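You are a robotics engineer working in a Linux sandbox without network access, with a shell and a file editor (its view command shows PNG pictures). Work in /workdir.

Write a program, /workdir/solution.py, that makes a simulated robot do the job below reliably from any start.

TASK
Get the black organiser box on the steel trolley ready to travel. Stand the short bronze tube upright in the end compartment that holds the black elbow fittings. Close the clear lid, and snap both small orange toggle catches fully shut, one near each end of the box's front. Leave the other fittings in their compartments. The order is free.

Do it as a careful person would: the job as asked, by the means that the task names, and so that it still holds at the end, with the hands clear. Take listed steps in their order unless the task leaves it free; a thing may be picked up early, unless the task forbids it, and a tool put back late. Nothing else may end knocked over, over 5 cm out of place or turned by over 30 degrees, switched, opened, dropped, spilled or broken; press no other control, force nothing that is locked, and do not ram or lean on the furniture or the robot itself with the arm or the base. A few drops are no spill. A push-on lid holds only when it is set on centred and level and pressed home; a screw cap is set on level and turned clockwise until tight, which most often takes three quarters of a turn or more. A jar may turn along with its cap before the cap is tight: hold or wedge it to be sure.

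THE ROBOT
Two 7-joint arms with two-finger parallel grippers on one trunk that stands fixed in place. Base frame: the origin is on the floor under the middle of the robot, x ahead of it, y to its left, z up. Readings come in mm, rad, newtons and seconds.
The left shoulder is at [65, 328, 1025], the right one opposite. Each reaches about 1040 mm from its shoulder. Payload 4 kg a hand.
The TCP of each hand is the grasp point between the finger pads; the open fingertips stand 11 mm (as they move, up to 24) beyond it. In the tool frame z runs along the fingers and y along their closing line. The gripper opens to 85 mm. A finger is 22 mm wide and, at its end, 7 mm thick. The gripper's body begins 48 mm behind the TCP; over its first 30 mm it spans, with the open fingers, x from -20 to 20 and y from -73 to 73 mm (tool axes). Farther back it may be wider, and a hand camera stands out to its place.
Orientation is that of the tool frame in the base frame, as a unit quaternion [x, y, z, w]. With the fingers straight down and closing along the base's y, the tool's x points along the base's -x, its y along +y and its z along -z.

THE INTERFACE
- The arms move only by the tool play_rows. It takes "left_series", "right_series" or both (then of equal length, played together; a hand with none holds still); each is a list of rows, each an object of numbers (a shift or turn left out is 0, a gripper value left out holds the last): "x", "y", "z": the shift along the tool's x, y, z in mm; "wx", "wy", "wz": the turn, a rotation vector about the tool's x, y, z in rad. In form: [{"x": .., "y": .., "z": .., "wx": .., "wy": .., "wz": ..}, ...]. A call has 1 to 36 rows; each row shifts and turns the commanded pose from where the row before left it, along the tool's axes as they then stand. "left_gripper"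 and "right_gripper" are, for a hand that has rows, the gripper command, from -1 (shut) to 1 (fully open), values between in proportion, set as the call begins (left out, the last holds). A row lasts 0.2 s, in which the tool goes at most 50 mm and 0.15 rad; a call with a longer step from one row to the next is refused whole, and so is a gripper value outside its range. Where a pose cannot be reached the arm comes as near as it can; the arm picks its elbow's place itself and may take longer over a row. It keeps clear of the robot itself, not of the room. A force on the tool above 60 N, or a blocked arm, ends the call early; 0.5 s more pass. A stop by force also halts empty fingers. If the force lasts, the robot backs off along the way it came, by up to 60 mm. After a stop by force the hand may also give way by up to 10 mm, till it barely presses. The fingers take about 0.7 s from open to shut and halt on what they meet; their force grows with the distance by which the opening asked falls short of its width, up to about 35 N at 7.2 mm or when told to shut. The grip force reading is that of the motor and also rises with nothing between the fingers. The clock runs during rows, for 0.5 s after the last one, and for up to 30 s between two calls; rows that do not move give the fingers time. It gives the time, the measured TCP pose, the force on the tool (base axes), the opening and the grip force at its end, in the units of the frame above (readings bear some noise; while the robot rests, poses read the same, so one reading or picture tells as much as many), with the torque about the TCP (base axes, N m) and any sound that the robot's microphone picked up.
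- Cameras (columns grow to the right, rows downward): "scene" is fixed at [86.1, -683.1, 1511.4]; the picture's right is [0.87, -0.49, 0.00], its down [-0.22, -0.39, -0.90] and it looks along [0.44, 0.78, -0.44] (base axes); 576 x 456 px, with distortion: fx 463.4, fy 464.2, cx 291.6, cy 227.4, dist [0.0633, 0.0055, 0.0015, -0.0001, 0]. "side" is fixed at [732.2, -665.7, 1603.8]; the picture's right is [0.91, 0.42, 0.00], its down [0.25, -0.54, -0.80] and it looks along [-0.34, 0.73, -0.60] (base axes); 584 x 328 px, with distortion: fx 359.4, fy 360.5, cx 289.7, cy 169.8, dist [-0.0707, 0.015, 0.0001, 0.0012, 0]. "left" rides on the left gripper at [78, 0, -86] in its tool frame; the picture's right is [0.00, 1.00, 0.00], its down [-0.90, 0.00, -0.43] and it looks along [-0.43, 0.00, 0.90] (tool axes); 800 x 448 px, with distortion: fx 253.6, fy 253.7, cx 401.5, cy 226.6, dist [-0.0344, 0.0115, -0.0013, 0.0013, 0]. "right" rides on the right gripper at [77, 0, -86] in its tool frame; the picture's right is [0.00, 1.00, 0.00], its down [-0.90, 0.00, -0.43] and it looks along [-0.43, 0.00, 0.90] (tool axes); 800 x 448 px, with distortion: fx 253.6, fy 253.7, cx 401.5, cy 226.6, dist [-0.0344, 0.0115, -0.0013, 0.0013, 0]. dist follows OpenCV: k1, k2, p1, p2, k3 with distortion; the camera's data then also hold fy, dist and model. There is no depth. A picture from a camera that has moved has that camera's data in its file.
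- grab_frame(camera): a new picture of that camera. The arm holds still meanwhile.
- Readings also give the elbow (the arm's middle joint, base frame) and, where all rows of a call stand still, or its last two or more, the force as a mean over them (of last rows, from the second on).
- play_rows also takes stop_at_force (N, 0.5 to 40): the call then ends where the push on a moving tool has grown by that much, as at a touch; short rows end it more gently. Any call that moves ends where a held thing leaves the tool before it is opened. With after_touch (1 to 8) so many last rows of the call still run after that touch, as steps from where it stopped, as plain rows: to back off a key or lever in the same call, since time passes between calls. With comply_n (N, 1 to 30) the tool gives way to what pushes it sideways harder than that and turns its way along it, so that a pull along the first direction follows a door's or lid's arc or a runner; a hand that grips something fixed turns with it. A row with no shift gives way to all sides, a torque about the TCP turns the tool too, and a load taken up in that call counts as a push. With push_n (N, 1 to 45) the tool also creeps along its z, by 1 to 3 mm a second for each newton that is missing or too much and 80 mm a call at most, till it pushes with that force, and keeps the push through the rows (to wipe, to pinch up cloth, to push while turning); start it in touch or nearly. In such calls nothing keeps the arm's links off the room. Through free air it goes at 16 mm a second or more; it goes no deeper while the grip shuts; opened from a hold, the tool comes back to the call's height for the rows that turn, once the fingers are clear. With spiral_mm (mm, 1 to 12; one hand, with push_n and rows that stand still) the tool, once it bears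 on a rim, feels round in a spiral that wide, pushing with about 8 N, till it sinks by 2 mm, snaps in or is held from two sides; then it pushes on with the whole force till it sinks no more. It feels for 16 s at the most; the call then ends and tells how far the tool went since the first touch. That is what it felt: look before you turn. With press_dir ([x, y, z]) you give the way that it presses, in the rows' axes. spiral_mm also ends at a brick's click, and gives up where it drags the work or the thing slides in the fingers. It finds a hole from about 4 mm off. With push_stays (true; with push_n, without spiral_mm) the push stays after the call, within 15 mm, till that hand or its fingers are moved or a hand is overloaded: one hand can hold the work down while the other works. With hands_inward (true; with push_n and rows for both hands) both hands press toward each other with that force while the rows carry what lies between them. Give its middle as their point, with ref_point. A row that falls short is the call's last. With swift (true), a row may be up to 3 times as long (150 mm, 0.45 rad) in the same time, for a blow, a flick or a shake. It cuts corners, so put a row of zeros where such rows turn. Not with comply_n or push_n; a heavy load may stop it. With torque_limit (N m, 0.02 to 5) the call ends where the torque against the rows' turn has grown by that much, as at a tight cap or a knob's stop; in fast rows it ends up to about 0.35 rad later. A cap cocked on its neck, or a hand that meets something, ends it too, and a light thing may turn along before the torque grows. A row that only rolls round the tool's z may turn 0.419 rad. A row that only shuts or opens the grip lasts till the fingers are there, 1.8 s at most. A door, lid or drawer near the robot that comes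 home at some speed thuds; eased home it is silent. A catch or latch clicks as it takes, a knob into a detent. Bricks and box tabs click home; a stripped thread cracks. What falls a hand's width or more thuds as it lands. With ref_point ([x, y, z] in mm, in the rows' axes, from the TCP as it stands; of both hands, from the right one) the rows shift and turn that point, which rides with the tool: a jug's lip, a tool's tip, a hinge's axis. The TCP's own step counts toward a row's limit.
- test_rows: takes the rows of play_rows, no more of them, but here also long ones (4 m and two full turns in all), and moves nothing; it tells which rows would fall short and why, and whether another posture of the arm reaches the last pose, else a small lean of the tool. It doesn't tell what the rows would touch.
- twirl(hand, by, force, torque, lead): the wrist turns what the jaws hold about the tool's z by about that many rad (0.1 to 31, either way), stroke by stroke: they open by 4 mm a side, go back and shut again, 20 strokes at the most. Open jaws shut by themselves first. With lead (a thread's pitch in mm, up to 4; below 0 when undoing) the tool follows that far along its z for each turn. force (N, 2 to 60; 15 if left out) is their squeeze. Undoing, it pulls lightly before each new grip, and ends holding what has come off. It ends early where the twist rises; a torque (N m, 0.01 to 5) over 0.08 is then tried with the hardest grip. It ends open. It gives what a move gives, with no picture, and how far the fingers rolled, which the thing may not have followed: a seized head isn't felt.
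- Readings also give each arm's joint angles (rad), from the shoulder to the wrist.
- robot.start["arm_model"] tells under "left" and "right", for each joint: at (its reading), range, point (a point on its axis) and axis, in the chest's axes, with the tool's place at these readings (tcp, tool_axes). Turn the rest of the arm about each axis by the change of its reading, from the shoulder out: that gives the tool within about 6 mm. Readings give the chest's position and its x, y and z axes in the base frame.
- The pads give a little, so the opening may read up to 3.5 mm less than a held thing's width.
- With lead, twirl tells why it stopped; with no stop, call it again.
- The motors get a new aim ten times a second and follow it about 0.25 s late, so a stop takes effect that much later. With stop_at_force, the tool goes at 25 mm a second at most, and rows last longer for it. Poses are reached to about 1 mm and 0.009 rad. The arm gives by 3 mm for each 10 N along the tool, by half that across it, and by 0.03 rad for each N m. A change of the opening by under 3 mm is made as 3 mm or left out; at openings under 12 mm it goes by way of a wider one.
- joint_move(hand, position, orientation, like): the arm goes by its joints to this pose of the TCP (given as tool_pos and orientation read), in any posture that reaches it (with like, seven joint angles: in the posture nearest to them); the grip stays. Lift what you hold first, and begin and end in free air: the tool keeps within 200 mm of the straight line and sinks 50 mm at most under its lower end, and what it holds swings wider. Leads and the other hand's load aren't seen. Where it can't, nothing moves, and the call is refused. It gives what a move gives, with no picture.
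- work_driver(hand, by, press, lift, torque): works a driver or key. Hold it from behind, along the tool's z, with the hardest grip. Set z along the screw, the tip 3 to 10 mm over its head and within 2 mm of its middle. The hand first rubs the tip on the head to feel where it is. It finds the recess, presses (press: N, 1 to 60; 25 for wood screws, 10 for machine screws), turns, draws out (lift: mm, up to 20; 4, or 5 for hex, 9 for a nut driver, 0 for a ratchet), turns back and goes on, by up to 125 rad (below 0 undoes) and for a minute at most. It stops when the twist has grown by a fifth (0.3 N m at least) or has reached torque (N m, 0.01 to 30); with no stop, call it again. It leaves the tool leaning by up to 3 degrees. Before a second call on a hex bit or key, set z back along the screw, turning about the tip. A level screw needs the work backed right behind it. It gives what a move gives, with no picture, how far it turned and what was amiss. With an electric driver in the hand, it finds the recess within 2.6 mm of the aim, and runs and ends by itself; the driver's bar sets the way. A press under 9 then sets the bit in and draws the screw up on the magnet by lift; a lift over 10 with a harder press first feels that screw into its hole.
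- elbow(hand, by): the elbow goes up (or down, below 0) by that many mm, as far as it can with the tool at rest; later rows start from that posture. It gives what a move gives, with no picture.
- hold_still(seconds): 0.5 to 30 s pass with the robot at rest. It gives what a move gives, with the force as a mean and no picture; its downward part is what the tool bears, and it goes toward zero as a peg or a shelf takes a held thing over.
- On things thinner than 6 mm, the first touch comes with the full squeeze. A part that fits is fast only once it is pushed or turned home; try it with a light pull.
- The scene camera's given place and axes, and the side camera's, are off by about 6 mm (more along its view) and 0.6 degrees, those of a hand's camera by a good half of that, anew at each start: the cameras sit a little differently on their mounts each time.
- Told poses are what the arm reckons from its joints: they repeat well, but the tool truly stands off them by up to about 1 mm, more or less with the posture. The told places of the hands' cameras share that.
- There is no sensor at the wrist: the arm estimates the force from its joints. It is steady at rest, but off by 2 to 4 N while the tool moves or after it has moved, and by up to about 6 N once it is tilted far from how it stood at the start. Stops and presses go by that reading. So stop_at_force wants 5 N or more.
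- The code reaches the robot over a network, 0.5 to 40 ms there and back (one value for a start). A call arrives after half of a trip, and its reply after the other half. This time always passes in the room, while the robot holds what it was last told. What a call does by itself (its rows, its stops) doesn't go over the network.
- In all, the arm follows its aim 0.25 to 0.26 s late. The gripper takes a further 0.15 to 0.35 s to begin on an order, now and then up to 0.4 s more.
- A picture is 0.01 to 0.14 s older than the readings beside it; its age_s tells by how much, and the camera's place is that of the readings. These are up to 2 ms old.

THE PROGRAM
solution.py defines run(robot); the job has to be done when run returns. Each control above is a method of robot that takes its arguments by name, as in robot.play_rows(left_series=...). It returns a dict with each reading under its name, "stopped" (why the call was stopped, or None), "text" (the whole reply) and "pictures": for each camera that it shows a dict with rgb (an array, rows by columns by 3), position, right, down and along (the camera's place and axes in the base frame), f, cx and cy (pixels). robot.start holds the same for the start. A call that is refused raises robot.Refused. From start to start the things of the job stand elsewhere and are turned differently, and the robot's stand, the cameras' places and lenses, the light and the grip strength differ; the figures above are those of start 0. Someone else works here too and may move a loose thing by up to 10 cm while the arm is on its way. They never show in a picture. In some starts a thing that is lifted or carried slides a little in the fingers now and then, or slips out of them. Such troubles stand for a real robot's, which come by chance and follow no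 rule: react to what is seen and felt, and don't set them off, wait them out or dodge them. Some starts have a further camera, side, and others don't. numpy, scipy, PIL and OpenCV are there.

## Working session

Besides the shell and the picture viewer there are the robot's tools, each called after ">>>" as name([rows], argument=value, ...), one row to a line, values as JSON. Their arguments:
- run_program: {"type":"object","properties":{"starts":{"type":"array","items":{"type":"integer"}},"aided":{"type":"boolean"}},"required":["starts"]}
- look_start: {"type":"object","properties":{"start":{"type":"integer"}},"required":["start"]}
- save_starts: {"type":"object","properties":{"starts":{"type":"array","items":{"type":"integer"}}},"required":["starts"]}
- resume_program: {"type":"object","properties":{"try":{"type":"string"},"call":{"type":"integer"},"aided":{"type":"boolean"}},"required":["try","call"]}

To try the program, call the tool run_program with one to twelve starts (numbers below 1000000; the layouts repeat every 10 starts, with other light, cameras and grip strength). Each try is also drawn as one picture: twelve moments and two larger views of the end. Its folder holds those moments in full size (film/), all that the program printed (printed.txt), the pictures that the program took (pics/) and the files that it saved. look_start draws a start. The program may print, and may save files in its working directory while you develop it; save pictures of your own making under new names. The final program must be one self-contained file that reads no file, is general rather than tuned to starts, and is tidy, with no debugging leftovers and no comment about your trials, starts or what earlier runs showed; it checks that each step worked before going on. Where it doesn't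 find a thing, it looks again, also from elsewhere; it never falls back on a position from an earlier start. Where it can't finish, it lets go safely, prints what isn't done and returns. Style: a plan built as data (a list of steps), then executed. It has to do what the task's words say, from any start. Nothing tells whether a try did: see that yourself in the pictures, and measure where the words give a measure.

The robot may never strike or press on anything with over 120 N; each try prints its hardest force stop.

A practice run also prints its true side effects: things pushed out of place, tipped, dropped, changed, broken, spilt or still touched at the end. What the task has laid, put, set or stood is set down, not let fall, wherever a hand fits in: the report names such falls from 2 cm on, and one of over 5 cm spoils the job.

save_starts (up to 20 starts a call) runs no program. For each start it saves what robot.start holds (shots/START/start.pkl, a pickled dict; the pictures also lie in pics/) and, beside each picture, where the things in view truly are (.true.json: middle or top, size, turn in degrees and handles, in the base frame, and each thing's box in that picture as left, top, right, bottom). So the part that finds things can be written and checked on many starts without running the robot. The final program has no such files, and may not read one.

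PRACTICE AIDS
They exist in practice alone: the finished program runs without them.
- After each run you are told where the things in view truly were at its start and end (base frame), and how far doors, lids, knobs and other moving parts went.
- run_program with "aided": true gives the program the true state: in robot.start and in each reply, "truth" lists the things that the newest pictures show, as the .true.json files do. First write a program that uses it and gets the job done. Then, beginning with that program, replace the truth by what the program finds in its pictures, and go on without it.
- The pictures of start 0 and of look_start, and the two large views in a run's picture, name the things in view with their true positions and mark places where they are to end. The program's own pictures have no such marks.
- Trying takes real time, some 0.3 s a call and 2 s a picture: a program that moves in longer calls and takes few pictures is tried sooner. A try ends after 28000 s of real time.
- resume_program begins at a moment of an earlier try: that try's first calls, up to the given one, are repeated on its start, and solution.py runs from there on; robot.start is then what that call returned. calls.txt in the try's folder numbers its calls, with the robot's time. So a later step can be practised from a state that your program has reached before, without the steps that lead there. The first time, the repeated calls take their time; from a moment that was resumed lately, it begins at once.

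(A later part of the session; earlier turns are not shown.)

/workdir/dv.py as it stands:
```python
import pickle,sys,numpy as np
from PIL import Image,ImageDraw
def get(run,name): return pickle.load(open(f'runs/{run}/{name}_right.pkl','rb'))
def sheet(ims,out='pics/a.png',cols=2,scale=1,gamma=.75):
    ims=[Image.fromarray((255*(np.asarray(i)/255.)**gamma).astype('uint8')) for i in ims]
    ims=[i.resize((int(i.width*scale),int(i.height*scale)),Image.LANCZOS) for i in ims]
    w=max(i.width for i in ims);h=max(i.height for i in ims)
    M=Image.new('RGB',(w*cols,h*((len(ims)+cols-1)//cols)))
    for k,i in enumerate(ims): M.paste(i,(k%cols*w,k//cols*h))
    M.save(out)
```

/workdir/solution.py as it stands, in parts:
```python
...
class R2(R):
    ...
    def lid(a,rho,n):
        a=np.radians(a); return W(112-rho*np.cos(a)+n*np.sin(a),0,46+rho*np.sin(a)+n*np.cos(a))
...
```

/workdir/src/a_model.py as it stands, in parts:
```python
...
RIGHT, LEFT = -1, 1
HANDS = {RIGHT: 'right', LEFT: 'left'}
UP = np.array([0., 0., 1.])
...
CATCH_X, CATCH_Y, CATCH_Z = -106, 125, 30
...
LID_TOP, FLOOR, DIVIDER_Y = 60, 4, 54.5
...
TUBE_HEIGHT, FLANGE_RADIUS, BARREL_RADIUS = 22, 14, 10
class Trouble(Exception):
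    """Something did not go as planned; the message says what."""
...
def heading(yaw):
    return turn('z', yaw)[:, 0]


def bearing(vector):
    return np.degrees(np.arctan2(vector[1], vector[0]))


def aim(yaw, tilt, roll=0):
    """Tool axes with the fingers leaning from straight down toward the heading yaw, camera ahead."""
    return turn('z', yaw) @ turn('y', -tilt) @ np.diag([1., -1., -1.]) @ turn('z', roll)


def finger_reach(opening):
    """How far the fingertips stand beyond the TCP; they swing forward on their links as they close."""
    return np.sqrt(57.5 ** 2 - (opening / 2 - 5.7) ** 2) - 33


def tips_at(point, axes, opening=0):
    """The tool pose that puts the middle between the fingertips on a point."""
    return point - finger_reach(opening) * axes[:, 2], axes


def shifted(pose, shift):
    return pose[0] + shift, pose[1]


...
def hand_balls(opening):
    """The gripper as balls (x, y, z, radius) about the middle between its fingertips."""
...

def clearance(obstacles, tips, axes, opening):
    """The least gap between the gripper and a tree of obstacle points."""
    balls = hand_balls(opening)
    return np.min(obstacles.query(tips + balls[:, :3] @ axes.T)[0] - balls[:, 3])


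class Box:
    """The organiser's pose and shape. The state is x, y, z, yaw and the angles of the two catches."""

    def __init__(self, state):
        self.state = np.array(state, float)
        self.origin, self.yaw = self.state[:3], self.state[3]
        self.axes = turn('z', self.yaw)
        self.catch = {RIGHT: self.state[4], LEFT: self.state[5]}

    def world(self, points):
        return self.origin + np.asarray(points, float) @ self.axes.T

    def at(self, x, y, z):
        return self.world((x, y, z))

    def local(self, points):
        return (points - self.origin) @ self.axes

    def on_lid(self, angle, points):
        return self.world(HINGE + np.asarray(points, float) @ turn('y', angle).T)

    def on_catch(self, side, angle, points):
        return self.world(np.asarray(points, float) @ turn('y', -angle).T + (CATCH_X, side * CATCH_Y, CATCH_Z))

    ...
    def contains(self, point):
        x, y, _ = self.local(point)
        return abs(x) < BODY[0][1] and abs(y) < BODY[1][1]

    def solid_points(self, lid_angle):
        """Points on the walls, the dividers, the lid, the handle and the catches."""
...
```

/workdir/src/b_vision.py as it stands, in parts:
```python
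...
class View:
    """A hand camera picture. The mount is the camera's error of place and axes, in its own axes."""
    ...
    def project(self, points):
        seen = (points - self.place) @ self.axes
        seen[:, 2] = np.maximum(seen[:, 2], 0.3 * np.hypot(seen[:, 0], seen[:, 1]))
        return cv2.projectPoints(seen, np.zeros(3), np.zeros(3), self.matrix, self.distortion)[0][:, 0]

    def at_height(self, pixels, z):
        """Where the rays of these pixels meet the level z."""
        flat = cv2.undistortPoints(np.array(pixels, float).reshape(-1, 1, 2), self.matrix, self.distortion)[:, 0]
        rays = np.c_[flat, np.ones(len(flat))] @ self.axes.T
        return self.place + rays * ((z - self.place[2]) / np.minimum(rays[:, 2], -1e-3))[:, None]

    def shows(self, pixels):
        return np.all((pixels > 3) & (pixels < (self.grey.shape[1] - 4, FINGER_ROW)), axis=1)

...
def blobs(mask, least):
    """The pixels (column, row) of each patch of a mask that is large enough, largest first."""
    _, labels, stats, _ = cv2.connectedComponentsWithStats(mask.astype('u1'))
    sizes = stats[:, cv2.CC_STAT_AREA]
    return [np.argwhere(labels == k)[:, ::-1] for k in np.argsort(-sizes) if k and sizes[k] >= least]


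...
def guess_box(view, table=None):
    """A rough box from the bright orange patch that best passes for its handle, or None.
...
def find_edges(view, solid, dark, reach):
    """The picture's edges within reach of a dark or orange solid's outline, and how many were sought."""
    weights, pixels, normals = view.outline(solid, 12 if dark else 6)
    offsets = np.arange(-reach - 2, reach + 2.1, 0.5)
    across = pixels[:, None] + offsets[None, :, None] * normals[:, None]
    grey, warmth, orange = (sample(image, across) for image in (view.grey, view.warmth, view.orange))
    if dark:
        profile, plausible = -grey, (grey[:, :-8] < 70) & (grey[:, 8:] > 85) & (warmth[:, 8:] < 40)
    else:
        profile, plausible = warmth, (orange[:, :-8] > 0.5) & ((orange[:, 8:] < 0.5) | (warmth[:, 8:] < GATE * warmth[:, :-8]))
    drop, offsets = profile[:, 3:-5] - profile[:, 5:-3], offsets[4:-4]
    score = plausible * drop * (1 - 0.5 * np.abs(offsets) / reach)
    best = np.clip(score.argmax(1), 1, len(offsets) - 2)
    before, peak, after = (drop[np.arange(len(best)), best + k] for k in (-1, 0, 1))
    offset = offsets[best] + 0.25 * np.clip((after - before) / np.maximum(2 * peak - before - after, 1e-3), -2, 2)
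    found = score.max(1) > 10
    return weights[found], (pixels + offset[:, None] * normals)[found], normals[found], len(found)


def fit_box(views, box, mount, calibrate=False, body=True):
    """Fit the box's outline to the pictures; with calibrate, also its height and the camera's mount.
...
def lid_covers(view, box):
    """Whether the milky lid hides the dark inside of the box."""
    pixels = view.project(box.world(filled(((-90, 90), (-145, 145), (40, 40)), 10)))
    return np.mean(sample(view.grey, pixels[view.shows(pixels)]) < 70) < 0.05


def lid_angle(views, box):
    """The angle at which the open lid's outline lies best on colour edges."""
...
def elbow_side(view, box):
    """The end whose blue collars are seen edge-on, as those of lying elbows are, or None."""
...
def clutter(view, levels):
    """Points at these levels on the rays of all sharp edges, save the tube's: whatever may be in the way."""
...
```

```bash
cd /workdir; sed -i 's/< GATE \*/< 0.5 */' src/b_vision.py; cat > src/c_tube.py <<'E'
Tube = namedtuple('Tube', 'middle axis')  # the axis points from the flange to the barrel's end


def tube_rims(tube):
    across = np.linalg.svd(tube.axis[None])[2][1:]
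    around = np.radians(np.arange(0, 360, 15))
    ring = np.c_[np.cos(around), np.sin(around)] @ across
    rims = (-0.5, FLANGE_RADIUS), (-0.37, FLANGE_RADIUS), (0.5, BARREL_RADIUS)
    return np.vstack([tube.middle + level * TUBE_HEIGHT * tube.axis + radius * ring for level, radius in rims])


def centroid(polygon):
    moments = cv2.moments(polygon)
    return np.array([moments['m10'], moments['m01']]) / moments['m00']


def tube_outline(view, box):
    """The outline of the bronze patch that has the tube's size and lies on the trolley, or None."""
    whole = cv2.morphologyEx(view.bronze.astype('u1'), cv2.MORPH_CLOSE, np.ones((5, 5), 'u1'))
    for patch in blobs(whole, 50):
        outline = cv2.convexHull(patch.astype('f4'))
        offset = view.at_height(patch.mean(0), box.origin[2] + TUBE_HEIGHT / 2)[0] - view.place
        area = cv2.contourArea(outline) * (offset @ view.axes[:, 2]) ** 3 / np.linalg.norm(offset)
        if 120 < area / view.picture['f'] ** 2 < 1300 and np.linalg.norm(view.place + offset - box.origin) < 650:
            return outline
    return None


def fit_tube(view, box, outline, axis=UP):
    """Place a tube with this axis so that it fills the outline; also gives how well it does."""
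    level = box.origin[2] + TUBE_HEIGHT / 2
    level += FLOOR * box.contains(view.at_height(centroid(outline), level)[0])
    seen = view.at_height(centroid(outline), level)[0]
    tube = Tube(seen, axis)
    for _ in range(3):
        drawn = cv2.convexHull(view.project(tube_rims(tube)).astype('f4'))
        tube = Tube(tube.middle + seen - view.at_height(centroid(drawn), level)[0], axis)
    shared = cv2.intersectConvexConvex(outline, drawn)[0]
    return tube, shared / (cv2.contourArea(outline) + cv2.contourArea(drawn) - shared)


def see_tube(view, box):
    outline = tube_outline(view, box)
    return None if outline is None else fit_tube(view, box, outline)[0]


E
cat > src/d_arms.py <<'E'
# ------------------------------------------------------------------------------------------ motion

ROWS_PER_CALL = 36
STILL = {'x': 0.0}
BENT_ARM = [0, 0, 0, 1.7, 0, 1.1, 0]  # elbow up, and the wrist turned so that the camera is ahead
READY = {RIGHT: (np.array([380., -335., 1130.]), aim(0, 20)), LEFT: (np.array([380., 335., 1130.]), aim(0, 20))}
ASIDE = np.array([300., 480., 1130.]), aim(20, 0)


def poses_along(start, way, step, sweep=0.12):
    """Poses on straight lines from the start through the way, at most step mm and sweep rad apart."""
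    poses = []
    for (place, axes), (goal, goal_axes) in zip([start, *way], way):
        rotation = Rotation.from_matrix(axes.T @ goal_axes).as_rotvec()
        count = int(max(np.linalg.norm(goal - place) / step, np.linalg.norm(rotation) / sweep)) + 1
        poses += [(place + (goal - place) * share, axes @ Rotation.from_rotvec(rotation * share).as_matrix())
                  for share in np.arange(1, count + 1) / count]
    return poses


def rows_through(start, poses):
    rows = []
    for (place, axes), (goal, goal_axes) in zip([start, *poses], poses):
        change = np.r_[(goal - place) @ axes, Rotation.from_matrix(axes.T @ goal_axes).as_rotvec()]
        rows.append(dict(zip(('x', 'y', 'z', 'wx', 'wy', 'wz'), change.tolist())))
    return rows


class Arms:
    """Moves the hands through poses (place, axes), keeping track of what each was last told."""

    def __init__(self, robot):
        self.robot, self.reply = robot, robot.start
        self.told = {side: self.pose(side) for side in HANDS}

    def reading(self, side, name):
        return self.reply[f'{HANDS[side]}_{name}']

    def pose(self, side):
        axes = Rotation.from_quat(self.reading(side, 'orientation')).as_matrix()
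        return np.array(self.reading(side, 'tool_pos'), float), axes

    def tips(self, side):
        place, axes = self.pose(side)
        return place + finger_reach(self.reading(side, 'opening')) * axes[:, 2]

    def heard(self, sound):
        return any('heard' in line and sound in line for line in self.reply['text'].splitlines())

    def play(self, series, **options):
        """Play each hand's rows. Gives whether a touch that was asked for has ended them."""
        for first in range(0, max(map(len, series.values())), ROWS_PER_CALL):
            part = {f'{HANDS[side]}_series': rows[first:first + ROWS_PER_CALL] for side, rows in series.items()}
            self.reply = self.robot.play_rows(**part, **options)
            if self.reply['stopped']:
                self.told.update({side: self.pose(side) for side in series})
                if 'stop_at_force' in options and 'asked' in self.reply['stopped']:
                    return True
                raise Trouble(self.reply['stopped'])
        return False

    def move(self, side, way, step=30, touch=None, loaded=False):
        """Go through the poses and come to rest. Gives whether a force of touch N ended it early.

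        A loaded hand is held off its aim by what it presses on, so its readings do not correct the aim.
        """
        rows = rows_through(self.told[side], poses_along(self.told[side], way, step)) + [STILL] * 2
        if self.play({side: rows}, **({'stop_at_force': touch} if touch else {})):
            return True
        self.told[side] = way[-1] if loaded else self.pose(side)
        if np.linalg.norm(self.told[side][0] - way[-1][0]) > 10:
            raise Trouble(f'the {HANDS[side]} hand fell short of its aim')
        return False

    def move_both(self, goals, count):
        """Take both loaded hands straight to their goals in the same number of rows."""
        series = {}
        for side, goal in goals.items():
            shift = goal[0] - self.told[side][0]
            poses = [shifted(self.told[side], shift * k / count) for k in range(1, count + 1)]
            series[side] = rows_through(self.told[side], poses) + [STILL] * 2
            self.told[side] = poses[-1]
        self.play(series)

    def grip(self, side, opening):
        self.play({side: [STILL]}, **{f'{HANDS[side]}_gripper': opening / 42.5 - 1})

    def reaches(self, side, way):
        rows = rows_through(self.told[side], way)
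        return 'short' not in self.robot.test_rows(**{f'{HANDS[side]}_series': rows})['text']

    def make_ready(self, side):
        """Go to the ready pose by the joints, which undoes any drift of the elbow and the wrist."""
        place, axes = READY[side]
        self.reply = self.robot.joint_move(hand=HANDS[side], position=place.tolist(), like=BENT_ARM,
                                           orientation=Rotation.from_matrix(axes).as_quat().tolist())
        self.told[side] = self.pose(side)

    def picture(self):
        return self.robot.grab_frame(camera=HANDS[RIGHT])['pictures'][HANDS[RIGHT]]


E
cat > src/e_job.py <<'E'
# --------------------------------------------------------------------------------------------- job

# Viewpoints of the right hand as (place, yaw, tilt): in the base frame for a search ...
OVERVIEWS = ((390, -70, 1210), 0, 35), ((400, 130, 1210), 20, 35), ((390, -260, 1210), -10, 35)
# ... and in the box frame once the box has been seen.
SURVEY = ((-125, -80, 190), 45, 25), ((-125, 80, 190), -40, 25), ((-190, 0, 130), 0, 50)
FRONT = (-200, 0, 190), 0, 35
OVER_CATCHES = (-175, 0, 120), 0, 25
SEARCH = ((-150, 170, 200), 20, 35), ((-150, 0, 170), 0, 30), ((-150, -170, 200), -10, 35)

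SHOULDER = np.array([65., -328., 1025.])
WIDE, AROUND_TUBE, OFF_TUBE, AROUND_LID = 85, 44, 34, 34  # openings of the fingers
HOLDING = 16, 31  # range of the opening with the tube between the pads
CARRY_HEIGHT = 75  # of the fingertips over the trolley; the tube's foot then clears the walls and catches
SHUT_ANGLE = 4  # a catch that has not snapped springs back farther than this


class Job:
    """What is known of the scene, and the actions and checks that the plan is made of."""

    def __init__(self, robot):
        self.arms = Arms(robot)
        self.mount = np.zeros(6)
        self.box = self.lid = self.side = self.contents = None

    # Looking

    def look(self, *way):
        if way:
            self.arms.move(RIGHT, way)
        return View(self.arms.picture(), self.mount)

    def viewpoint(self, box, place, yaw, tilt):
        return box.at(*place), aim(box.yaw + yaw, tilt)

    def locate_box(self):
        """Find the box, its catches and its lid afresh. The first time, also calibrate the camera."""
        first = self.box is None
        searches = [(np.array(place, float), aim(yaw, tilt)) for place, yaw, tilt in OVERVIEWS]
        for pose in searches if first else [self.viewpoint(self.box, *FRONT)] + searches:
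            views = [self.look(pose)]
            rough = guess_box(views[0], None if first else self.box.origin[2])
            if rough is None:
                continue
            views += [self.look(self.viewpoint(rough, *point)) for point in (SURVEY if first else [OVER_CATCHES])]
            covered = lid_covers(views[0], rough)
            box, mount, support = fit_box(views, rough, self.mount, calibrate=first, body=not covered)
            if support > 0.5:
                self.box, self.mount, self.lid = box, mount, 0 if covered else lid_angle(views, box)
                return
        raise Trouble('the box was not found')

    def look_into(self, side):
        return self.look(self.viewpoint(self.box, (-110, side * 105, 140), 0, 32))

    def obstacles(self, *more):
        return cKDTree(np.vstack([self.box.solid_points(self.lid), *more]))

    # Getting about

    def route(self, goal, opening):
        """A way for the right hand to the goal: straight if that is clear, else round the front of the lid."""
        start, obstacles = self.arms.told[RIGHT], self.obstacles()
        if min(clearance(obstacles, pose, opening) for pose in poses_along(start, [goal], 15)) > 15:
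            return [goal]
        height = max(self.box.local(pose[0])[2] for pose in (start, goal))
        lane = [(self.box.at(min(self.box.local(place)[0], -80), self.box.local(place)[1], height), axes)
                for place, axes in (start, goal)]
        return lane + [goal]

    def withdraw(self, side):
        """From free air near the box, go up and back toward the robot, and take up the ready posture."""
        place, axes = self.arms.told[side]
        if self.box and np.linalg.norm(place - READY[side][0]) > 20:
            x, y, z = self.box.local(place)
            back = [(self.box.at(min(x, -80), y, z), axes)] if side == RIGHT and self.lid else []
            self.arms.move(side, back + [(self.box.at(min(x, -190), y, max(z, 170)), axes), READY[side]])
        self.arms.make_ready(side)

    def get_ready(self):
        for side in HANDS:
            self.withdraw(side)
        self.arms.move(LEFT, [ASIDE])
        if not self.holds_tube():
            self.arms.grip(RIGHT, WIDE)

    # The compartment

    def find_compartment(self):
        self.get_ready()
        self.locate_box()
        for point in (FRONT, *SEARCH):
            self.side = self.side or elbow_side(self.look(self.viewpoint(self.box, *point)), self.box)
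            if self.side:
                return

    def knows_compartment(self):
        return self.side is not None

    def free_spot(self, tilt):
        """The place in the elbows' compartment with the most room for the tube and the hand."""
        obstacles, axes = self.obstacles(self.box.world(self.contents)), aim(self.box.yaw, tilt)

        def room(foot):
            for_tube = obstacles.query(foot + np.outer((5, 15), UP))[0].min() - FLANGE_RADIUS
            for_hand = min(clearance(obstacles, self.grasp(foot + rise * UP, axes), OFF_TUBE) for rise in (0, 30))
            return min(for_tube, 2 * for_hand)

        spots = [self.box.at(x, self.side * y, FLOOR) for x in range(-81, 82, 3) for y in range(80, 141, 3)]
        best = max(spots, key=room)
        if room(best) < 2:
            raise Trouble('there is no room for the tube among the elbows')
        return self.box.local(best)

    # The tube

    def holds_tube(self):
        return HOLDING[0] < self.arms.reading(RIGHT, 'opening') < HOLDING[1]

    def grasp(self, foot, axes):
        """The tool pose with the pads on the barrel of a tube that stands on this foot."""
        return tips_at(foot + 3 * heading(bearing(axes[:, 2])) + 12.5 * UP, axes, 2 * BARREL_RADIUS)

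    def find_tube(self):
        for point in SEARCH:
            tube = see_tube(self.look(self.viewpoint(self.box, *point)), self.box)
            if tube:
                return tube
        raise Trouble('the tube was not found')

    def approaches(self, tube):
        """Tool axes for working at the tube, the most comfortable first."""
        comfortable = (bearing(tube.middle - SHOULDER) + self.box.yaw) / 2
        options = itertools.product(self.box.yaw + np.arange(-90, 91, 15), (40, 50, 30))
        ranked = sorted(options, key=lambda option: abs(option[0] - comfortable) + 2.5 * abs(option[1] - 42))
        return [(aim(yaw, tilt), tilt) for yaw, tilt in ranked]

    def inspect_tube(self, tube):
        """Look at the tube and what is around it from close by."""
        obstacles = self.obstacles()
        for axes, _ in self.approaches(tube):
            pose = tips_at(tube.middle - 75 * heading(bearing(axes[:, 2])) + 105 * UP, axes, WIDE)
            if clearance(obstacles, pose, WIDE) > 15 and self.arms.reaches(RIGHT, way := self.route(pose, WIDE)):
                view = self.look(*way)
                tube = see_tube(view, self.box)
                if tube is None:
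                    raise Trouble('the tube is no longer where it was seen')
                return tube, clutter(view, self.box.origin[2] + np.array([8, 19, 30]))
        raise Trouble('the tube is out of reach')

    def choose_grasp(self, foot, around):
        """The most comfortable tool axes in reach that leave the fingers room at the tube."""
        obstacles = self.obstacles(around)
        options = self.approaches(Tube(foot, UP))
        gaps = [min(clearance(obstacles, self.grasp(foot + rise * UP, axes), AROUND_TUBE) for rise in (0, 30, 60))
                for axes, _ in options]
        for least in (8, 4, 0, -4):
            for (axes, tilt), gap in zip(options, gaps):
                way = [self.grasp(foot + rise * UP, axes) for rise in (65, 0)]
                if least <= gap and self.arms.reaches(RIGHT, self.route(way[0], AROUND_TUBE) + way[1:]):
                    return axes, tilt
        raise Trouble('the fingers have no room at the tube')

    def pick_tube(self, foot, axes):
        """Close in on the tube, looking again at each stop, take it and lift it."""
        self.arms.grip(RIGHT, AROUND_TUBE)
        self.arms.move(RIGHT, self.route(self.grasp(foot + 65 * UP, axes), AROUND_TUBE))
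        try:
            for rise, leeway in ((30, 10), (0, 4)):
                if self.arms.move(RIGHT, [self.grasp(foot + rise * UP, axes)], step=4, touch=12):
                    raise Trouble('the fingers met something on their way to the tube')
                tube = see_tube(self.look(), self.box)
                if tube is None or np.linalg.norm((tube.middle - foot)[:2]) > leeway:
                    raise Trouble('the tube has been moved')
                foot = np.r_[tube.middle[:2], foot[2]]
                self.arms.move(RIGHT, [self.grasp(foot + rise * UP, axes)])
            self.arms.grip(RIGHT, 0)
        finally:
            self.arms.move(RIGHT, [self.grasp(np.r_[foot[:2], self.box.origin[2] + 63], axes)], step=15)
        if not self.holds_tube():
            raise Trouble('the fingers missed the tube')

    def set_down(self, foot, axes):
        """Lower the held tube onto its foot by touch, let go and rise clear of it."""
        back = -25 * heading(bearing(axes[:, 2]))
        above = self.grasp(np.r_[foot[:2], self.box.origin[2] + 63] + back, axes)
        self.arms.move(RIGHT, self.route(above, OFF_TUBE))
        try:
            self.arms.move(RIGHT, [self.grasp(foot + 30 * UP, axes)], step=10)
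            self.arms.move(RIGHT, [self.grasp(foot + 10 * UP, axes)], step=4, touch=12)
            self.arms.move(RIGHT, [self.grasp(foot - 2 * UP, axes)], step=1.5, touch=8)
            if self.arms.pose(RIGHT)[0][2] > self.grasp(foot, axes)[0][2] + 9:
                raise Trouble('the tube met something above its place')
            self.arms.grip(RIGHT, OFF_TUBE)
        finally:
            self.arms.move(RIGHT, [self.grasp(foot + 30 * UP, axes), above], step=10)

    def carry_to_box(self, spot, tilt):
        """Bring the tube before its compartment and make sure that the box still stands where it stood."""
        before = tips_at(self.box.at(-70, spot[1], CARRY_HEIGHT + 10), aim(self.box.yaw, tilt))
        box, _, support = fit_box([self.look(*self.route(before, OFF_TUBE))], self.box, self.mount)
        if support < 0.6 or np.linalg.norm(box.origin - self.box.origin) > 5:
            self.locate_box()

    def stand_tube(self):
        if not self.holds_tube():
            self.arms.grip(RIGHT, WIDE)
            self.locate_box()
            levels = self.box.origin[2] + np.array([10, 20])
            self.contents = self.box.local(clutter(self.look_into(self.side), levels))
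            tube, around = self.inspect_tube(self.find_tube())
            foot = tube.middle - TUBE_HEIGHT / 2 * UP
            axes, self.tilt = self.choose_grasp(foot, around)
            self.spot = self.free_spot(self.tilt)
            self.pick_tube(foot, axes)
        self.carry_to_box(self.spot, self.tilt)
        self.set_down(self.box.world(self.spot), aim(self.box.yaw, self.tilt))

    def tube_stands(self):
        self.arms.grip(RIGHT, WIDE)
        tube = see_tube(self.look_into(self.side), self.box)
        return bool(tube) and self.box.contains(tube.middle) and self.side * self.box.local(tube.middle)[1] > DIVIDER_Y

    # The lid

    def astride_lid(self, angle):
        """The tool pose with a finger on either face of the lid's front edge."""
        tilt = np.interp(angle, (5, 75), (55, 28))
        edge = self.box.on_lid(angle, (-204, 0, 6.5 - 0.13 * (90 - angle - tilt)))
        return tips_at(edge, aim(self.box.yaw, tilt, roll=-90), AROUND_LID)

    def close_lid(self):
        """Lead the lid down between the fingers, and draw the lower one out when it is all but shut."""
        self.withdraw(RIGHT)
        self.arms.grip(RIGHT, WIDE)
        self.locate_box()
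        if self.lid == 0:
            return
        box, top = self.box, self.astride_lid(self.lid)
        over = shifted(top, -50 * top[1][:, 2])
        self.arms.move(RIGHT, [(box.at(-150, 0, box.local(over[0])[2]), aim(box.yaw, 35, roll=-45)), over])
        try:
            if self.arms.move(RIGHT, [top], step=5, touch=12):
                raise Trouble('the fingers met the edge of the lid')
            self.arms.grip(RIGHT, AROUND_LID)
            self.arms.move(RIGHT, [self.astride_lid(a) for a in np.linspace(self.lid, 6, 32)[1:]], loaded=True)
            low = self.astride_lid(6)
            self.arms.move(RIGHT, [shifted(low, box.axes @ d) for d in ((-9, 0, -4), (-22, 0, -10))], step=1.5)
        finally:
            place, axes = self.arms.told[RIGHT]
            self.arms.move(RIGHT, [(place - 45 * axes[:, 2], axes)])

    def lid_is_shut(self):
        """Look, then press the lid's front home and feel how high it lies."""
        self.withdraw(RIGHT)
        self.arms.grip(RIGHT, WIDE)
        self.locate_box()
        if self.lid != 0:
            return False
        above, near, home = (tips_at(self.box.at(-80, -27, LID_TOP + z), aim(self.box.yaw, 20)) for z in (70, 14, -4))
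        self.arms.grip(RIGHT, 0)
        self.arms.move(RIGHT, [above])
        touched = self.arms.move(RIGHT, [near], step=5, touch=12) or self.arms.move(RIGHT, [home], step=1.5, touch=10)
        height = self.box.local(self.arms.tips(RIGHT))[2] - LID_TOP
        self.arms.move(RIGHT, [above])
        return height < 8

    # The catches

    def snap_catch(self, side):
        """Brace the box from behind with this side's hand, and push the catch home with the other."""
        box, holder, pusher = self.box, side, -side
        holding, pushing = aim(box.yaw, 20), aim(box.yaw + side * 90, 35)

        def behind(press, rise=0):
            return tips_at(box.at(130 - press, side * CATCH_Y, 44 + rise), holding)

        def before(angle, press, rise=0):
            x, _, z = box.local(box.on_catch(side, angle, (-12, 0, 33)))
            return tips_at(box.at(x - 7.5 + press, side * 130, z - 11 + rise), pushing)

        ajar = max(box.catch[side], 10)
        hold_way = [(box.at(-100, side * 200, 170), holding), behind(-5, 50)]
        push_way = [(box.at(-190, pusher * 160, 150), aim(box.yaw + side * 30, 25)), (box.at(-190, 0, 150), pushing),
                    before(ajar, -18, 50)]
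        for hand in HANDS:
            self.withdraw(hand)
            self.arms.grip(hand, 0)
        self.arms.move(holder, hold_way)
        self.arms.move(pusher, push_way)
        try:
            if (self.arms.move(holder, [behind(-5)], step=5, touch=12)
                    or self.arms.move(pusher, [before(ajar, -18)], step=5, touch=12)):
                raise Trouble('a hand met something on its way to the box')
            self.arms.move(holder, [behind(3)], step=2, loaded=True)
            self.arms.move(pusher, [before(a, 0) for a in np.linspace(ajar, 10, 6)], step=3, loaded=True)
            for press in range(0, 34, 3):
                self.arms.move_both({pusher: before(0, press), holder: behind(3 + press)}, 3)
                if self.arms.heard('click') or np.linalg.norm(self.arms.reading(pusher, 'force')) > 48:
                    break
            self.arms.move_both({pusher: before(0, -4), holder: behind(-1)}, 6)
        finally:
            self.arms.move_both({pusher: before(ajar, -18), holder: behind(-12)}, 5)
            self.arms.move(pusher, [*push_way[::-1], READY[pusher]])
            self.arms.move(holder, [behind(-12, 60), hold_way[0], READY[holder]])

    def catch_is_shut(self, side):
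        self.arms.grip(RIGHT, WIDE)
        self.locate_box()
        return self.lid == 0 and self.box.catch[side] < SHUT_ANGLE


E
cat > src/f_plan.py <<'E'
# -------------------------------------------------------------------------------------------- plan

Step = namedtuple('Step', 'name action check arguments tries')

PLAN = [
    Step('find the compartment with the elbows', Job.find_compartment, Job.knows_compartment, (), 3),
    Step('stand the tube in it', Job.stand_tube, Job.tube_stands, (), 8),
    Step('close the lid', Job.close_lid, Job.lid_is_shut, (), 3),
    Step('snap the right catch', Job.snap_catch, Job.catch_is_shut, (RIGHT,), 3),
    Step('snap the left catch', Job.snap_catch, Job.catch_is_shut, (LEFT,), 3),
]


def carry_out(job, step):
    for attempt in range(step.tries):
        try:
            if attempt:
                job.get_ready()
            step.action(job, *step.arguments)
            if step.check(job, *step.arguments):
                return True
            raise Trouble('the check failed')
        except (Trouble, job.arms.robot.Refused) as trouble:
            print(f'{step.name}: {trouble}')
    return False


def run(robot):
    job = Job(robot)
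    steps = list(PLAN)
    while steps and carry_out(job, steps[0]):
        print(f'{steps.pop(0).name}: done')
    job.get_ready()
    if steps:
        print('Not done: ' + '; '.join(step.name for step in steps))
E
python3 - <<'E'
s=open('/workdir/src/a_model.py').read()
a=s.index('def clearance'); b=s.index('class Box')
s=s[:a]+'''def clearance(obstacles, pose, opening):
    """The least gap between the gripper at this pose and a tree of obstacle points."""
    place, axes = pose
    balls = hand_balls(opening)
    centres = place + (balls[:, :3] + (0, 0, finger_reach(opening))) @ axes.T
    return np.min(obstacles.query(centres)[0] - balls[:, 3])


'''+s[b:]
open('/workdir/src/a_model.py','w').write(s)
E
cat > src/z_dev.py <<'E'


# ---- development harness
import pickle as _pk, traceback as _tb
_logf = open('log.txt', 'a')
def _log(*a):
    _logf.write(' '.join(str(x) for x in a) + '\n'); _logf.flush()
_print = print
def print(*a):
    _log('##', *a); _print(*a)
np.set_printoptions(precision=1, suppress=True, linewidth=250)
class _Proxy:
    def __init__(s, r): s._r = r; s.start = r.start; s.Refused = r.Refused; s.n = 0; s.last = r.start; s.truth = None
    def __getattr__(s, name):
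        f = getattr(s._r, name)
        def call(**k):
            import inspect
            who = '<'.join(fr.function for fr in inspect.stack(0)[1:7] if fr.function not in ('play', 'move', '<listcomp>', 'carry_out', '_run', 'run', 'picture', 'look'))
            r = f(**k); s.n += 1
            if name == 'grab_frame':
                s.truth = r.get('truth')
                _pk.dump((dict(r['pictures'][k['camera']]), r.get('truth'), who, s.last['right_opening']), open(f'p{s.n:03d}.pkl', 'wb'))
                t = [(x['name'][:14], x.get('now', x.get('centre')), x.get('yaw'), x.get('tilt')) for x in r.get('truth') or [] if 'organiser' in x['name'] and 'compart' not in x['name'] or 'bush' in x['name']]
                _log(s.n, 'PIC', who, t)
            elif name == 'test_rows':
                _log(s.n, 'TEST', who, {a: b for a, b in r.items() if a != 'pictures'})
            else:
                s.last = r
                hs = [h for h in ('right', 'left') if h + '_series' in k or k.get('hand') == h]
                extra = [l for l in r['text'].split('\n') if not l.startswith(('left_', 'right_', 'chest', 'time_s', 'truth')) and 'joints allow' not in l]
                _log(s.n, f"t={r['time_s']}", who, *[f"{h[0]} {r[h+'_tool_pos']} F={r[h+'_force']} o={r[h+'_opening']} j={np.round(r[h+'_joint angles'],1).tolist()}" for h in hs], extra or '')
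            return r
        return call
def _wrap(owner, name, fmt):
    f = getattr(owner, name) if isinstance(owner, type) else owner[name]
    def g(*a, **k):
        r = f(*a, **k); _log('   >', name, fmt(r, *a)); return r
    if isinstance(owner, type): setattr(owner, name, g)
    else: owner[name] = g
_wrap(globals(), 'fit_box', lambda r, *a: f'{r[0].state} {r[1]} {r[2]:.2f}')
_wrap(globals(), 'guess_box', lambda r, *a: r and r.state)
_wrap(globals(), 'lid_angle', lambda r, *a: r)
_wrap(globals(), 'see_tube', lambda r, *a: r)
_wrap(Job, 'free_spot', lambda r, *a: r)
_wrap(Job, 'choose_grasp', lambda r, *a: (round(bearing(r[0][:, 2])), r[1]))
_run = run
def run(robot):
    try:
        _run(_Proxy(robot))
    except Exception:
        _log(_tb.format_exc()); raise
E
cat > build.sh <<'E'
#!/bin/bash
cd /workdir
cat src/[a-f]_*.py > clean.py
if [ "$1" = clean ]; then cp clean.py solution.py; else cat clean.py src/z_dev.py $1 > solution.py; fi
python3 -c "import ast;ast.parse(open('solution.py').read())"; wc -l clean.py
E
chmod +x build.sh; ./build.sh
cat > t6.py <<'E'
import time
from clean import *
from dv import get,sheet
from fitdev import truthbox
np.set_printoptions(precision=1,suppress=True,linewidth=200)
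ims=[]
for s in (1,2,4,5,7,9):
    run=f'007_start{s}'
    V=[View(get(run,f'v{k}')[0],np.zeros(6)) for k in range(6)]
    b,m,sup=fit_box(V[:4],guess_box(V[0]),np.zeros(6),True)
    o=''
    for n in 'v0 v5 h0 g0 c2 c3'.split():
        p,tr,_,_=get(run,n); v=View(p,m); t=[x['centre'] for x in tr if 'bush' in x['name']]; ol=tube_outline(v,b)
        if ol is not None and t: tb,iou=fit_tube(v,b,ol); o+=f' {n} {(tb.middle-t[0])[:2]} {iou:.2f}'
        else: o+=f' {n} none'
    j=Job.__new__(Job); j.box=b; j.lid=75; j.side=-1; v=View(get(run,'v4')[0],m); c=clutter(v,b.origin[2]+np.array([10,20])); j.contents=b.local(c)
    t0=time.time(); sp=[j.free_spot(t) for t in (30,40,50)]
    print(s,o,sp,round(time.time()-t0,1))
    im=v.picture['rgb'].copy(); px=np.round(v.project(c)).astype(int); px=px[v.shows(px)]; im[px[:,1],px[:,0]]=(255,0,255)
    for q in sp: cv2.circle(im,tuple(np.round(v.project(b.world([q]))[0]).astype(int).tolist()),14,(0,255,0),1)
    ims.append(im[:280,150:650])
sheet(ims,cols=3)
E
python3 t6.py
```

```text
828 clean.py
1  v0 [0.5 0.7] 0.90 v5 [0.3 0.8] 0.98 h0 [-0.3  0.8] 0.96 g0 [-0.9  0.7] 0.90 c2 [0.5 0.8] 0.74 c3 [1.2 0.3] 0.75 [array([ 36., -92.,   4.]), array([ 48., -98.,   4.]), array([  48., -104.,    4.])] 1.8
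2  v0 [-1.3 -1.4] 0.94 v5 [-2.1 -2.5] 0.98 h0 [-1.8 -0.8] 0.97 g0 [-2.3 -0.3] 0.93 c2 [-1.9  0.5] 0.76 c3 [-1.2  0.1] 0.80 [array([ 36., -92.,   4.]), array([ 45., -98.,   4.]), array([  45., -104.,    4.])] 4.2
4  v0 [ 1.8 -0.2] 0.85 v5 [ 1.4 -0.2] 0.89 h0 [1.  0.3] 0.98 g0 [ 0.8 -0.4] 0.92 c2 [0.4 0.1] 0.78 c3 [ 0.6 -0.1] 0.81 [array([ 36., -92.,   4.]), array([ 48., -98.,   4.]), array([  48., -104.,    4.])] 2.2
5  v0 [ 0.4 -0.4] 0.83 v5 [ 1.3 -1.1] 0.77 h0 [-0.7  0.4] 0.98 g0 [-1.3  0.6] 0.93 c2 [-0.3  0.3] 0.73 c3 [ 0.5 -0.1] 0.74 [array([ 36., -92.,   4.]), array([ 48., -98.,   4.]), array([  48., -104.,    4.])] 4.4
7  v0 [ 0.3 -2.2] 0.81 v5 [ 1.2 -2.9] 0.67 h0 [ 0.6 -0.7] 0.96 g0 [-0.1 -1. ] 0.92 c2 none c3 [ 0.3 -1.6] 0.98 [array([ 36., -92.,   4.]), array([ 48., -98.,   4.]), array([  48., -104.,    4.])] 1.9
9  v0 [-1.8 -0.3] 0.89 v5 [-1.2  0.1] 0.95 h0 [-0.5  0.8] 0.93 g0 [-1.3  0.5] 0.94 c2 [0.8 0.1] 0.78 c3 [0.8 0.5] 0.80 [array([ 36., -92.,   4.]), array([ 45., -98.,   4.]), array([  45., -104.,    4.])] 1.9
```

View /workdir/pics/a.png

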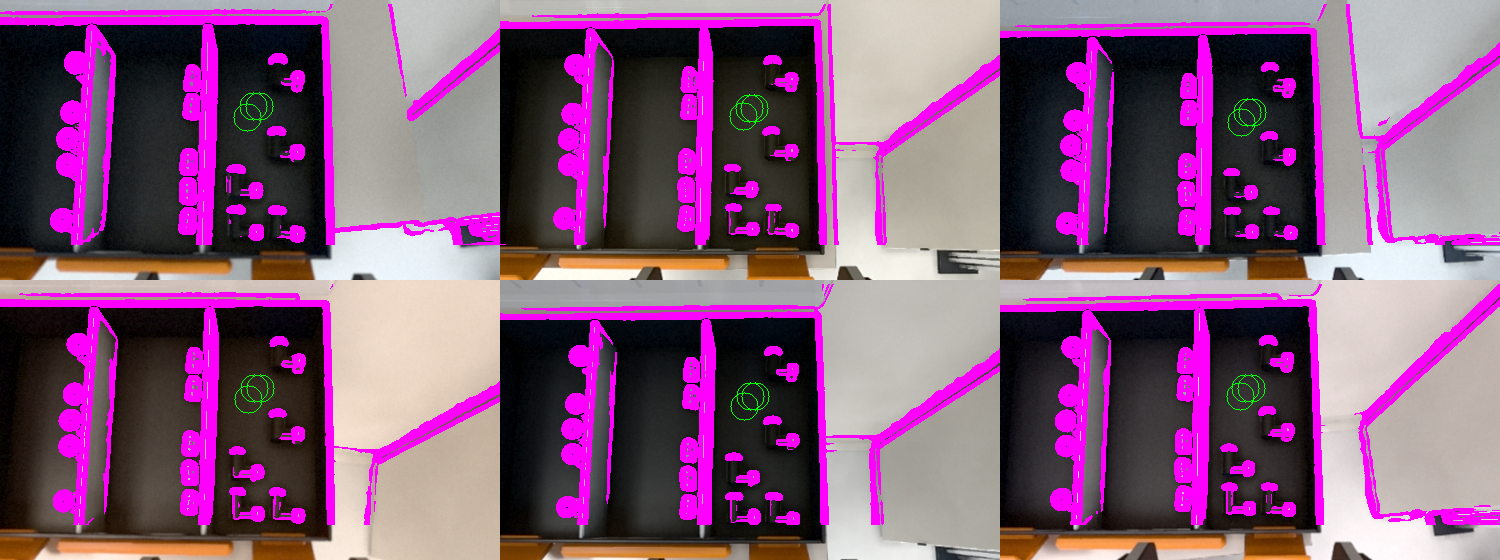

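```bash
cd /workdir; python3 - <<'E'
s=open('src/c_tube.py').read()
s=s.replace('''        outline = cv2.convexHull(patch.astype('f4'))
''','''        warmth = view.warmth[patch[:, 1], patch[:, 0]]
        outline = cv2.convexHull(patch[warmth > 0.4 * np.percentile(warmth, 90)].astype('f4'))
''')
open('src/c_tube.py','w').write(s)
s=open('src/e_job.py').read()
s=s.replace("(-110, side * 105, 140), 0, 32","(-135, side * 105, 160), 0, 27")
open('src/e_job.py','w').write(s)
E
./build.sh; python3 t6.py | cut -c1-160
```

```text
829 clean.py
1  v0 [0.6 1.7] 0.85 v5 [0.3 0.8] 0.98 h0 [-0.3  0.8] 0.96 g0 [-0.8  0.7] 0.91 c2 [0.5 0.8] 0.83 c3 [1.2 0.2] 0.84 [array([ 36., -92.,   4.]), array([ 48., -98.
2  v0 [-1.3 -1.4] 0.94 v5 [-2.2 -2.4] 0.98 h0 [-1.8 -0.8] 0.97 g0 [-2.2 -0.2] 0.93 c2 [-1.8  0.5] 0.85 c3 [-0.9  0.1] 0.90 [array([ 36., -92.,   4.]), array([ 4
4  v0 [1.8 0.1] 0.84 v5 [ 1.4 -0.2] 0.89 h0 [1.  0.3] 0.98 g0 [ 1.  -0.3] 0.93 c2 [0.4 0.2] 0.87 c3 [ 0.7 -0.1] 0.91 [array([ 36., -92.,   4.]), array([ 48., -9
5  v0 [ 0.4 -0.4] 0.83 v5 [ 1.3 -1.1] 0.77 h0 [-0.7  0.4] 0.98 g0 [-1.3  0.6] 0.93 c2 [-0.5  0.2] 0.82 c3 [ 0.6 -0.1] 0.83 [array([ 36., -92.,   4.]), array([ 4
7  v0 [ 0.3 -2. ] 0.80 v5 [ 1.2 -2.9] 0.67 h0 [ 0.6 -0.7] 0.96 g0 [-0.1 -1.2] 0.93 c2 none c3 [ 0.2 -1.3] 0.98 [array([ 36., -92.,   4.]), array([ 48., -98.,   
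9  v0 [-1.8 -0.3] 0.89 v5 [-1.2  0.2] 0.94 h0 [-0.5  0.8] 0.93 g0 [-1.3  0.6] 0.94 c2 [0.4 0.3] 0.85 c3 [0.7 0.5] 0.87 [array([ 36., -92.,   4.]), array([ 45., 
```

>>> run_program(starts=[0], aided=true)

```text
start 0: the program ran to its end; ended at 411 s after 230 calls; force stops 0; side effects: none; picture: runs/008_start0/film.png
truly, at the start (base frame, mm): bronze bush middle [595.0, 235.0, 931.0], turned 154.0 degrees; organiser box front compartment top [586.0, -230.0, 924.0], turned 0.0 degrees; organiser box lid middle [675.0, -120.0, 1076.0], turned to 75.0 degrees (shut 0.0, open 100.0); near organiser catch middle [459.0, -245.0, 957.0], turned to 45.0 degrees (shut 0.0, open 70.0); far organiser catch middle [459.0, 5.0, 957.0], turned to 45.0 degrees (shut 0.0, open 70.0); six millimetre elbow fitting middle [507.0, -249.0, 932.0], turned -4.0 degrees; six millimetre elbow fitting middle [508.0, -210.0, 932.0], turned 0.0 degrees; six millimetre elbow fitting middle [548.0, -209.0, 932.0], turned 1.0 degrees; six millimetre elbow fitting middle [587.0, -249.0, 932.0], turned 0.0 degrees; slot nut middle [511.0, -154.0, 928.0], turned -5.0 degrees; slot nut middle [541.0, -153.0, 928.0], turned 4.0 degrees; slot nut middle [571.0, -153.0, 928.0], turned 0.0 degrees; organiser box middle [579.0, -120.0, 942.0], turned 0.0 degrees; six millimetre elbow fitting middle [663.0, -251.0, 932.0], turned -2.0 degrees; slot nut middle [630.0, -154.0, 928.0], turned -3.0 degrees; six millimetre push-in fitting middle [509.0, -44.0, 938.0], turned 2.0 degrees
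truly, at the end (base frame, mm): bronze bush middle [636.0, -218.0, 935.0], turned 124.0 degrees; organiser box front compartment top [590.0, -230.0, 924.0], turned 0.0 degrees; organiser box lid middle [590.0, -120.0, 973.0], turned to -0.0 degrees (shut 0.0, open 100.0); near organiser catch middle [475.0, -245.0, 970.0], turned to 0.0 degrees (shut 0.0, open 70.0); far organiser catch middle [474.0, 5.0, 970.0], turned to 0.0 degrees (shut 0.0, open 70.0); six millimetre elbow fitting middle [512.0, -250.0, 932.0], turned -4.0 degrees; six millimetre elbow fitting middle [512.0, -210.0, 932.0], turned 0.0 degrees; six millimetre elbow fitting middle [553.0, -210.0, 932.0], turned 1.0 degrees; six millimetre elbow fitting middle [591.0, -250.0, 932.0], turned 0.0 degrees; slot nut middle [516.0, -154.0, 928.0], turned -5.0 degrees; slot nut middle [545.0, -154.0, 928.0], turned 4.0 degrees; slot nut middle [576.0, -153.0, 928.0], turned 0.0 degrees; organiser box middle [583.0, -120.0, 942.0], turned 0.0 degrees; six millimetre elbow fitting middle [668.0, -251.0, 932.0], turned -2.0 degrees; slot nut middle [635.0, -154.0, 928.0], turned -3.0 degrees; six millimetre push-in fitting middle [514.0, -44.0, 938.0], turned 2.0 degrees
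truly, parts that move: organiser box lid turns from 0 (shut) to 100 (open) degrees: 75 at the start, -0 to 82 on the way, -0 at the end; near organiser catch turns from 0 (shut) to 70 (open) degrees: 45 at the start, 0 to 45.1 on the way, 0 at the end; far organiser catch turns from 0 (shut) to 70 (open) degrees: 45 at the start, 0 to 45.2 on the way, 0 at the end
find the compartment with the elbows: done
stand the tube in it: the tube has been moved
stand the tube in it: the tube has been moved
stand the tube in it: the tube has been moved
stand the tube in it: the tube has been moved
stand the tube in it: done
close the lid: done
snap the right catch: done
snap the left catch: done
```

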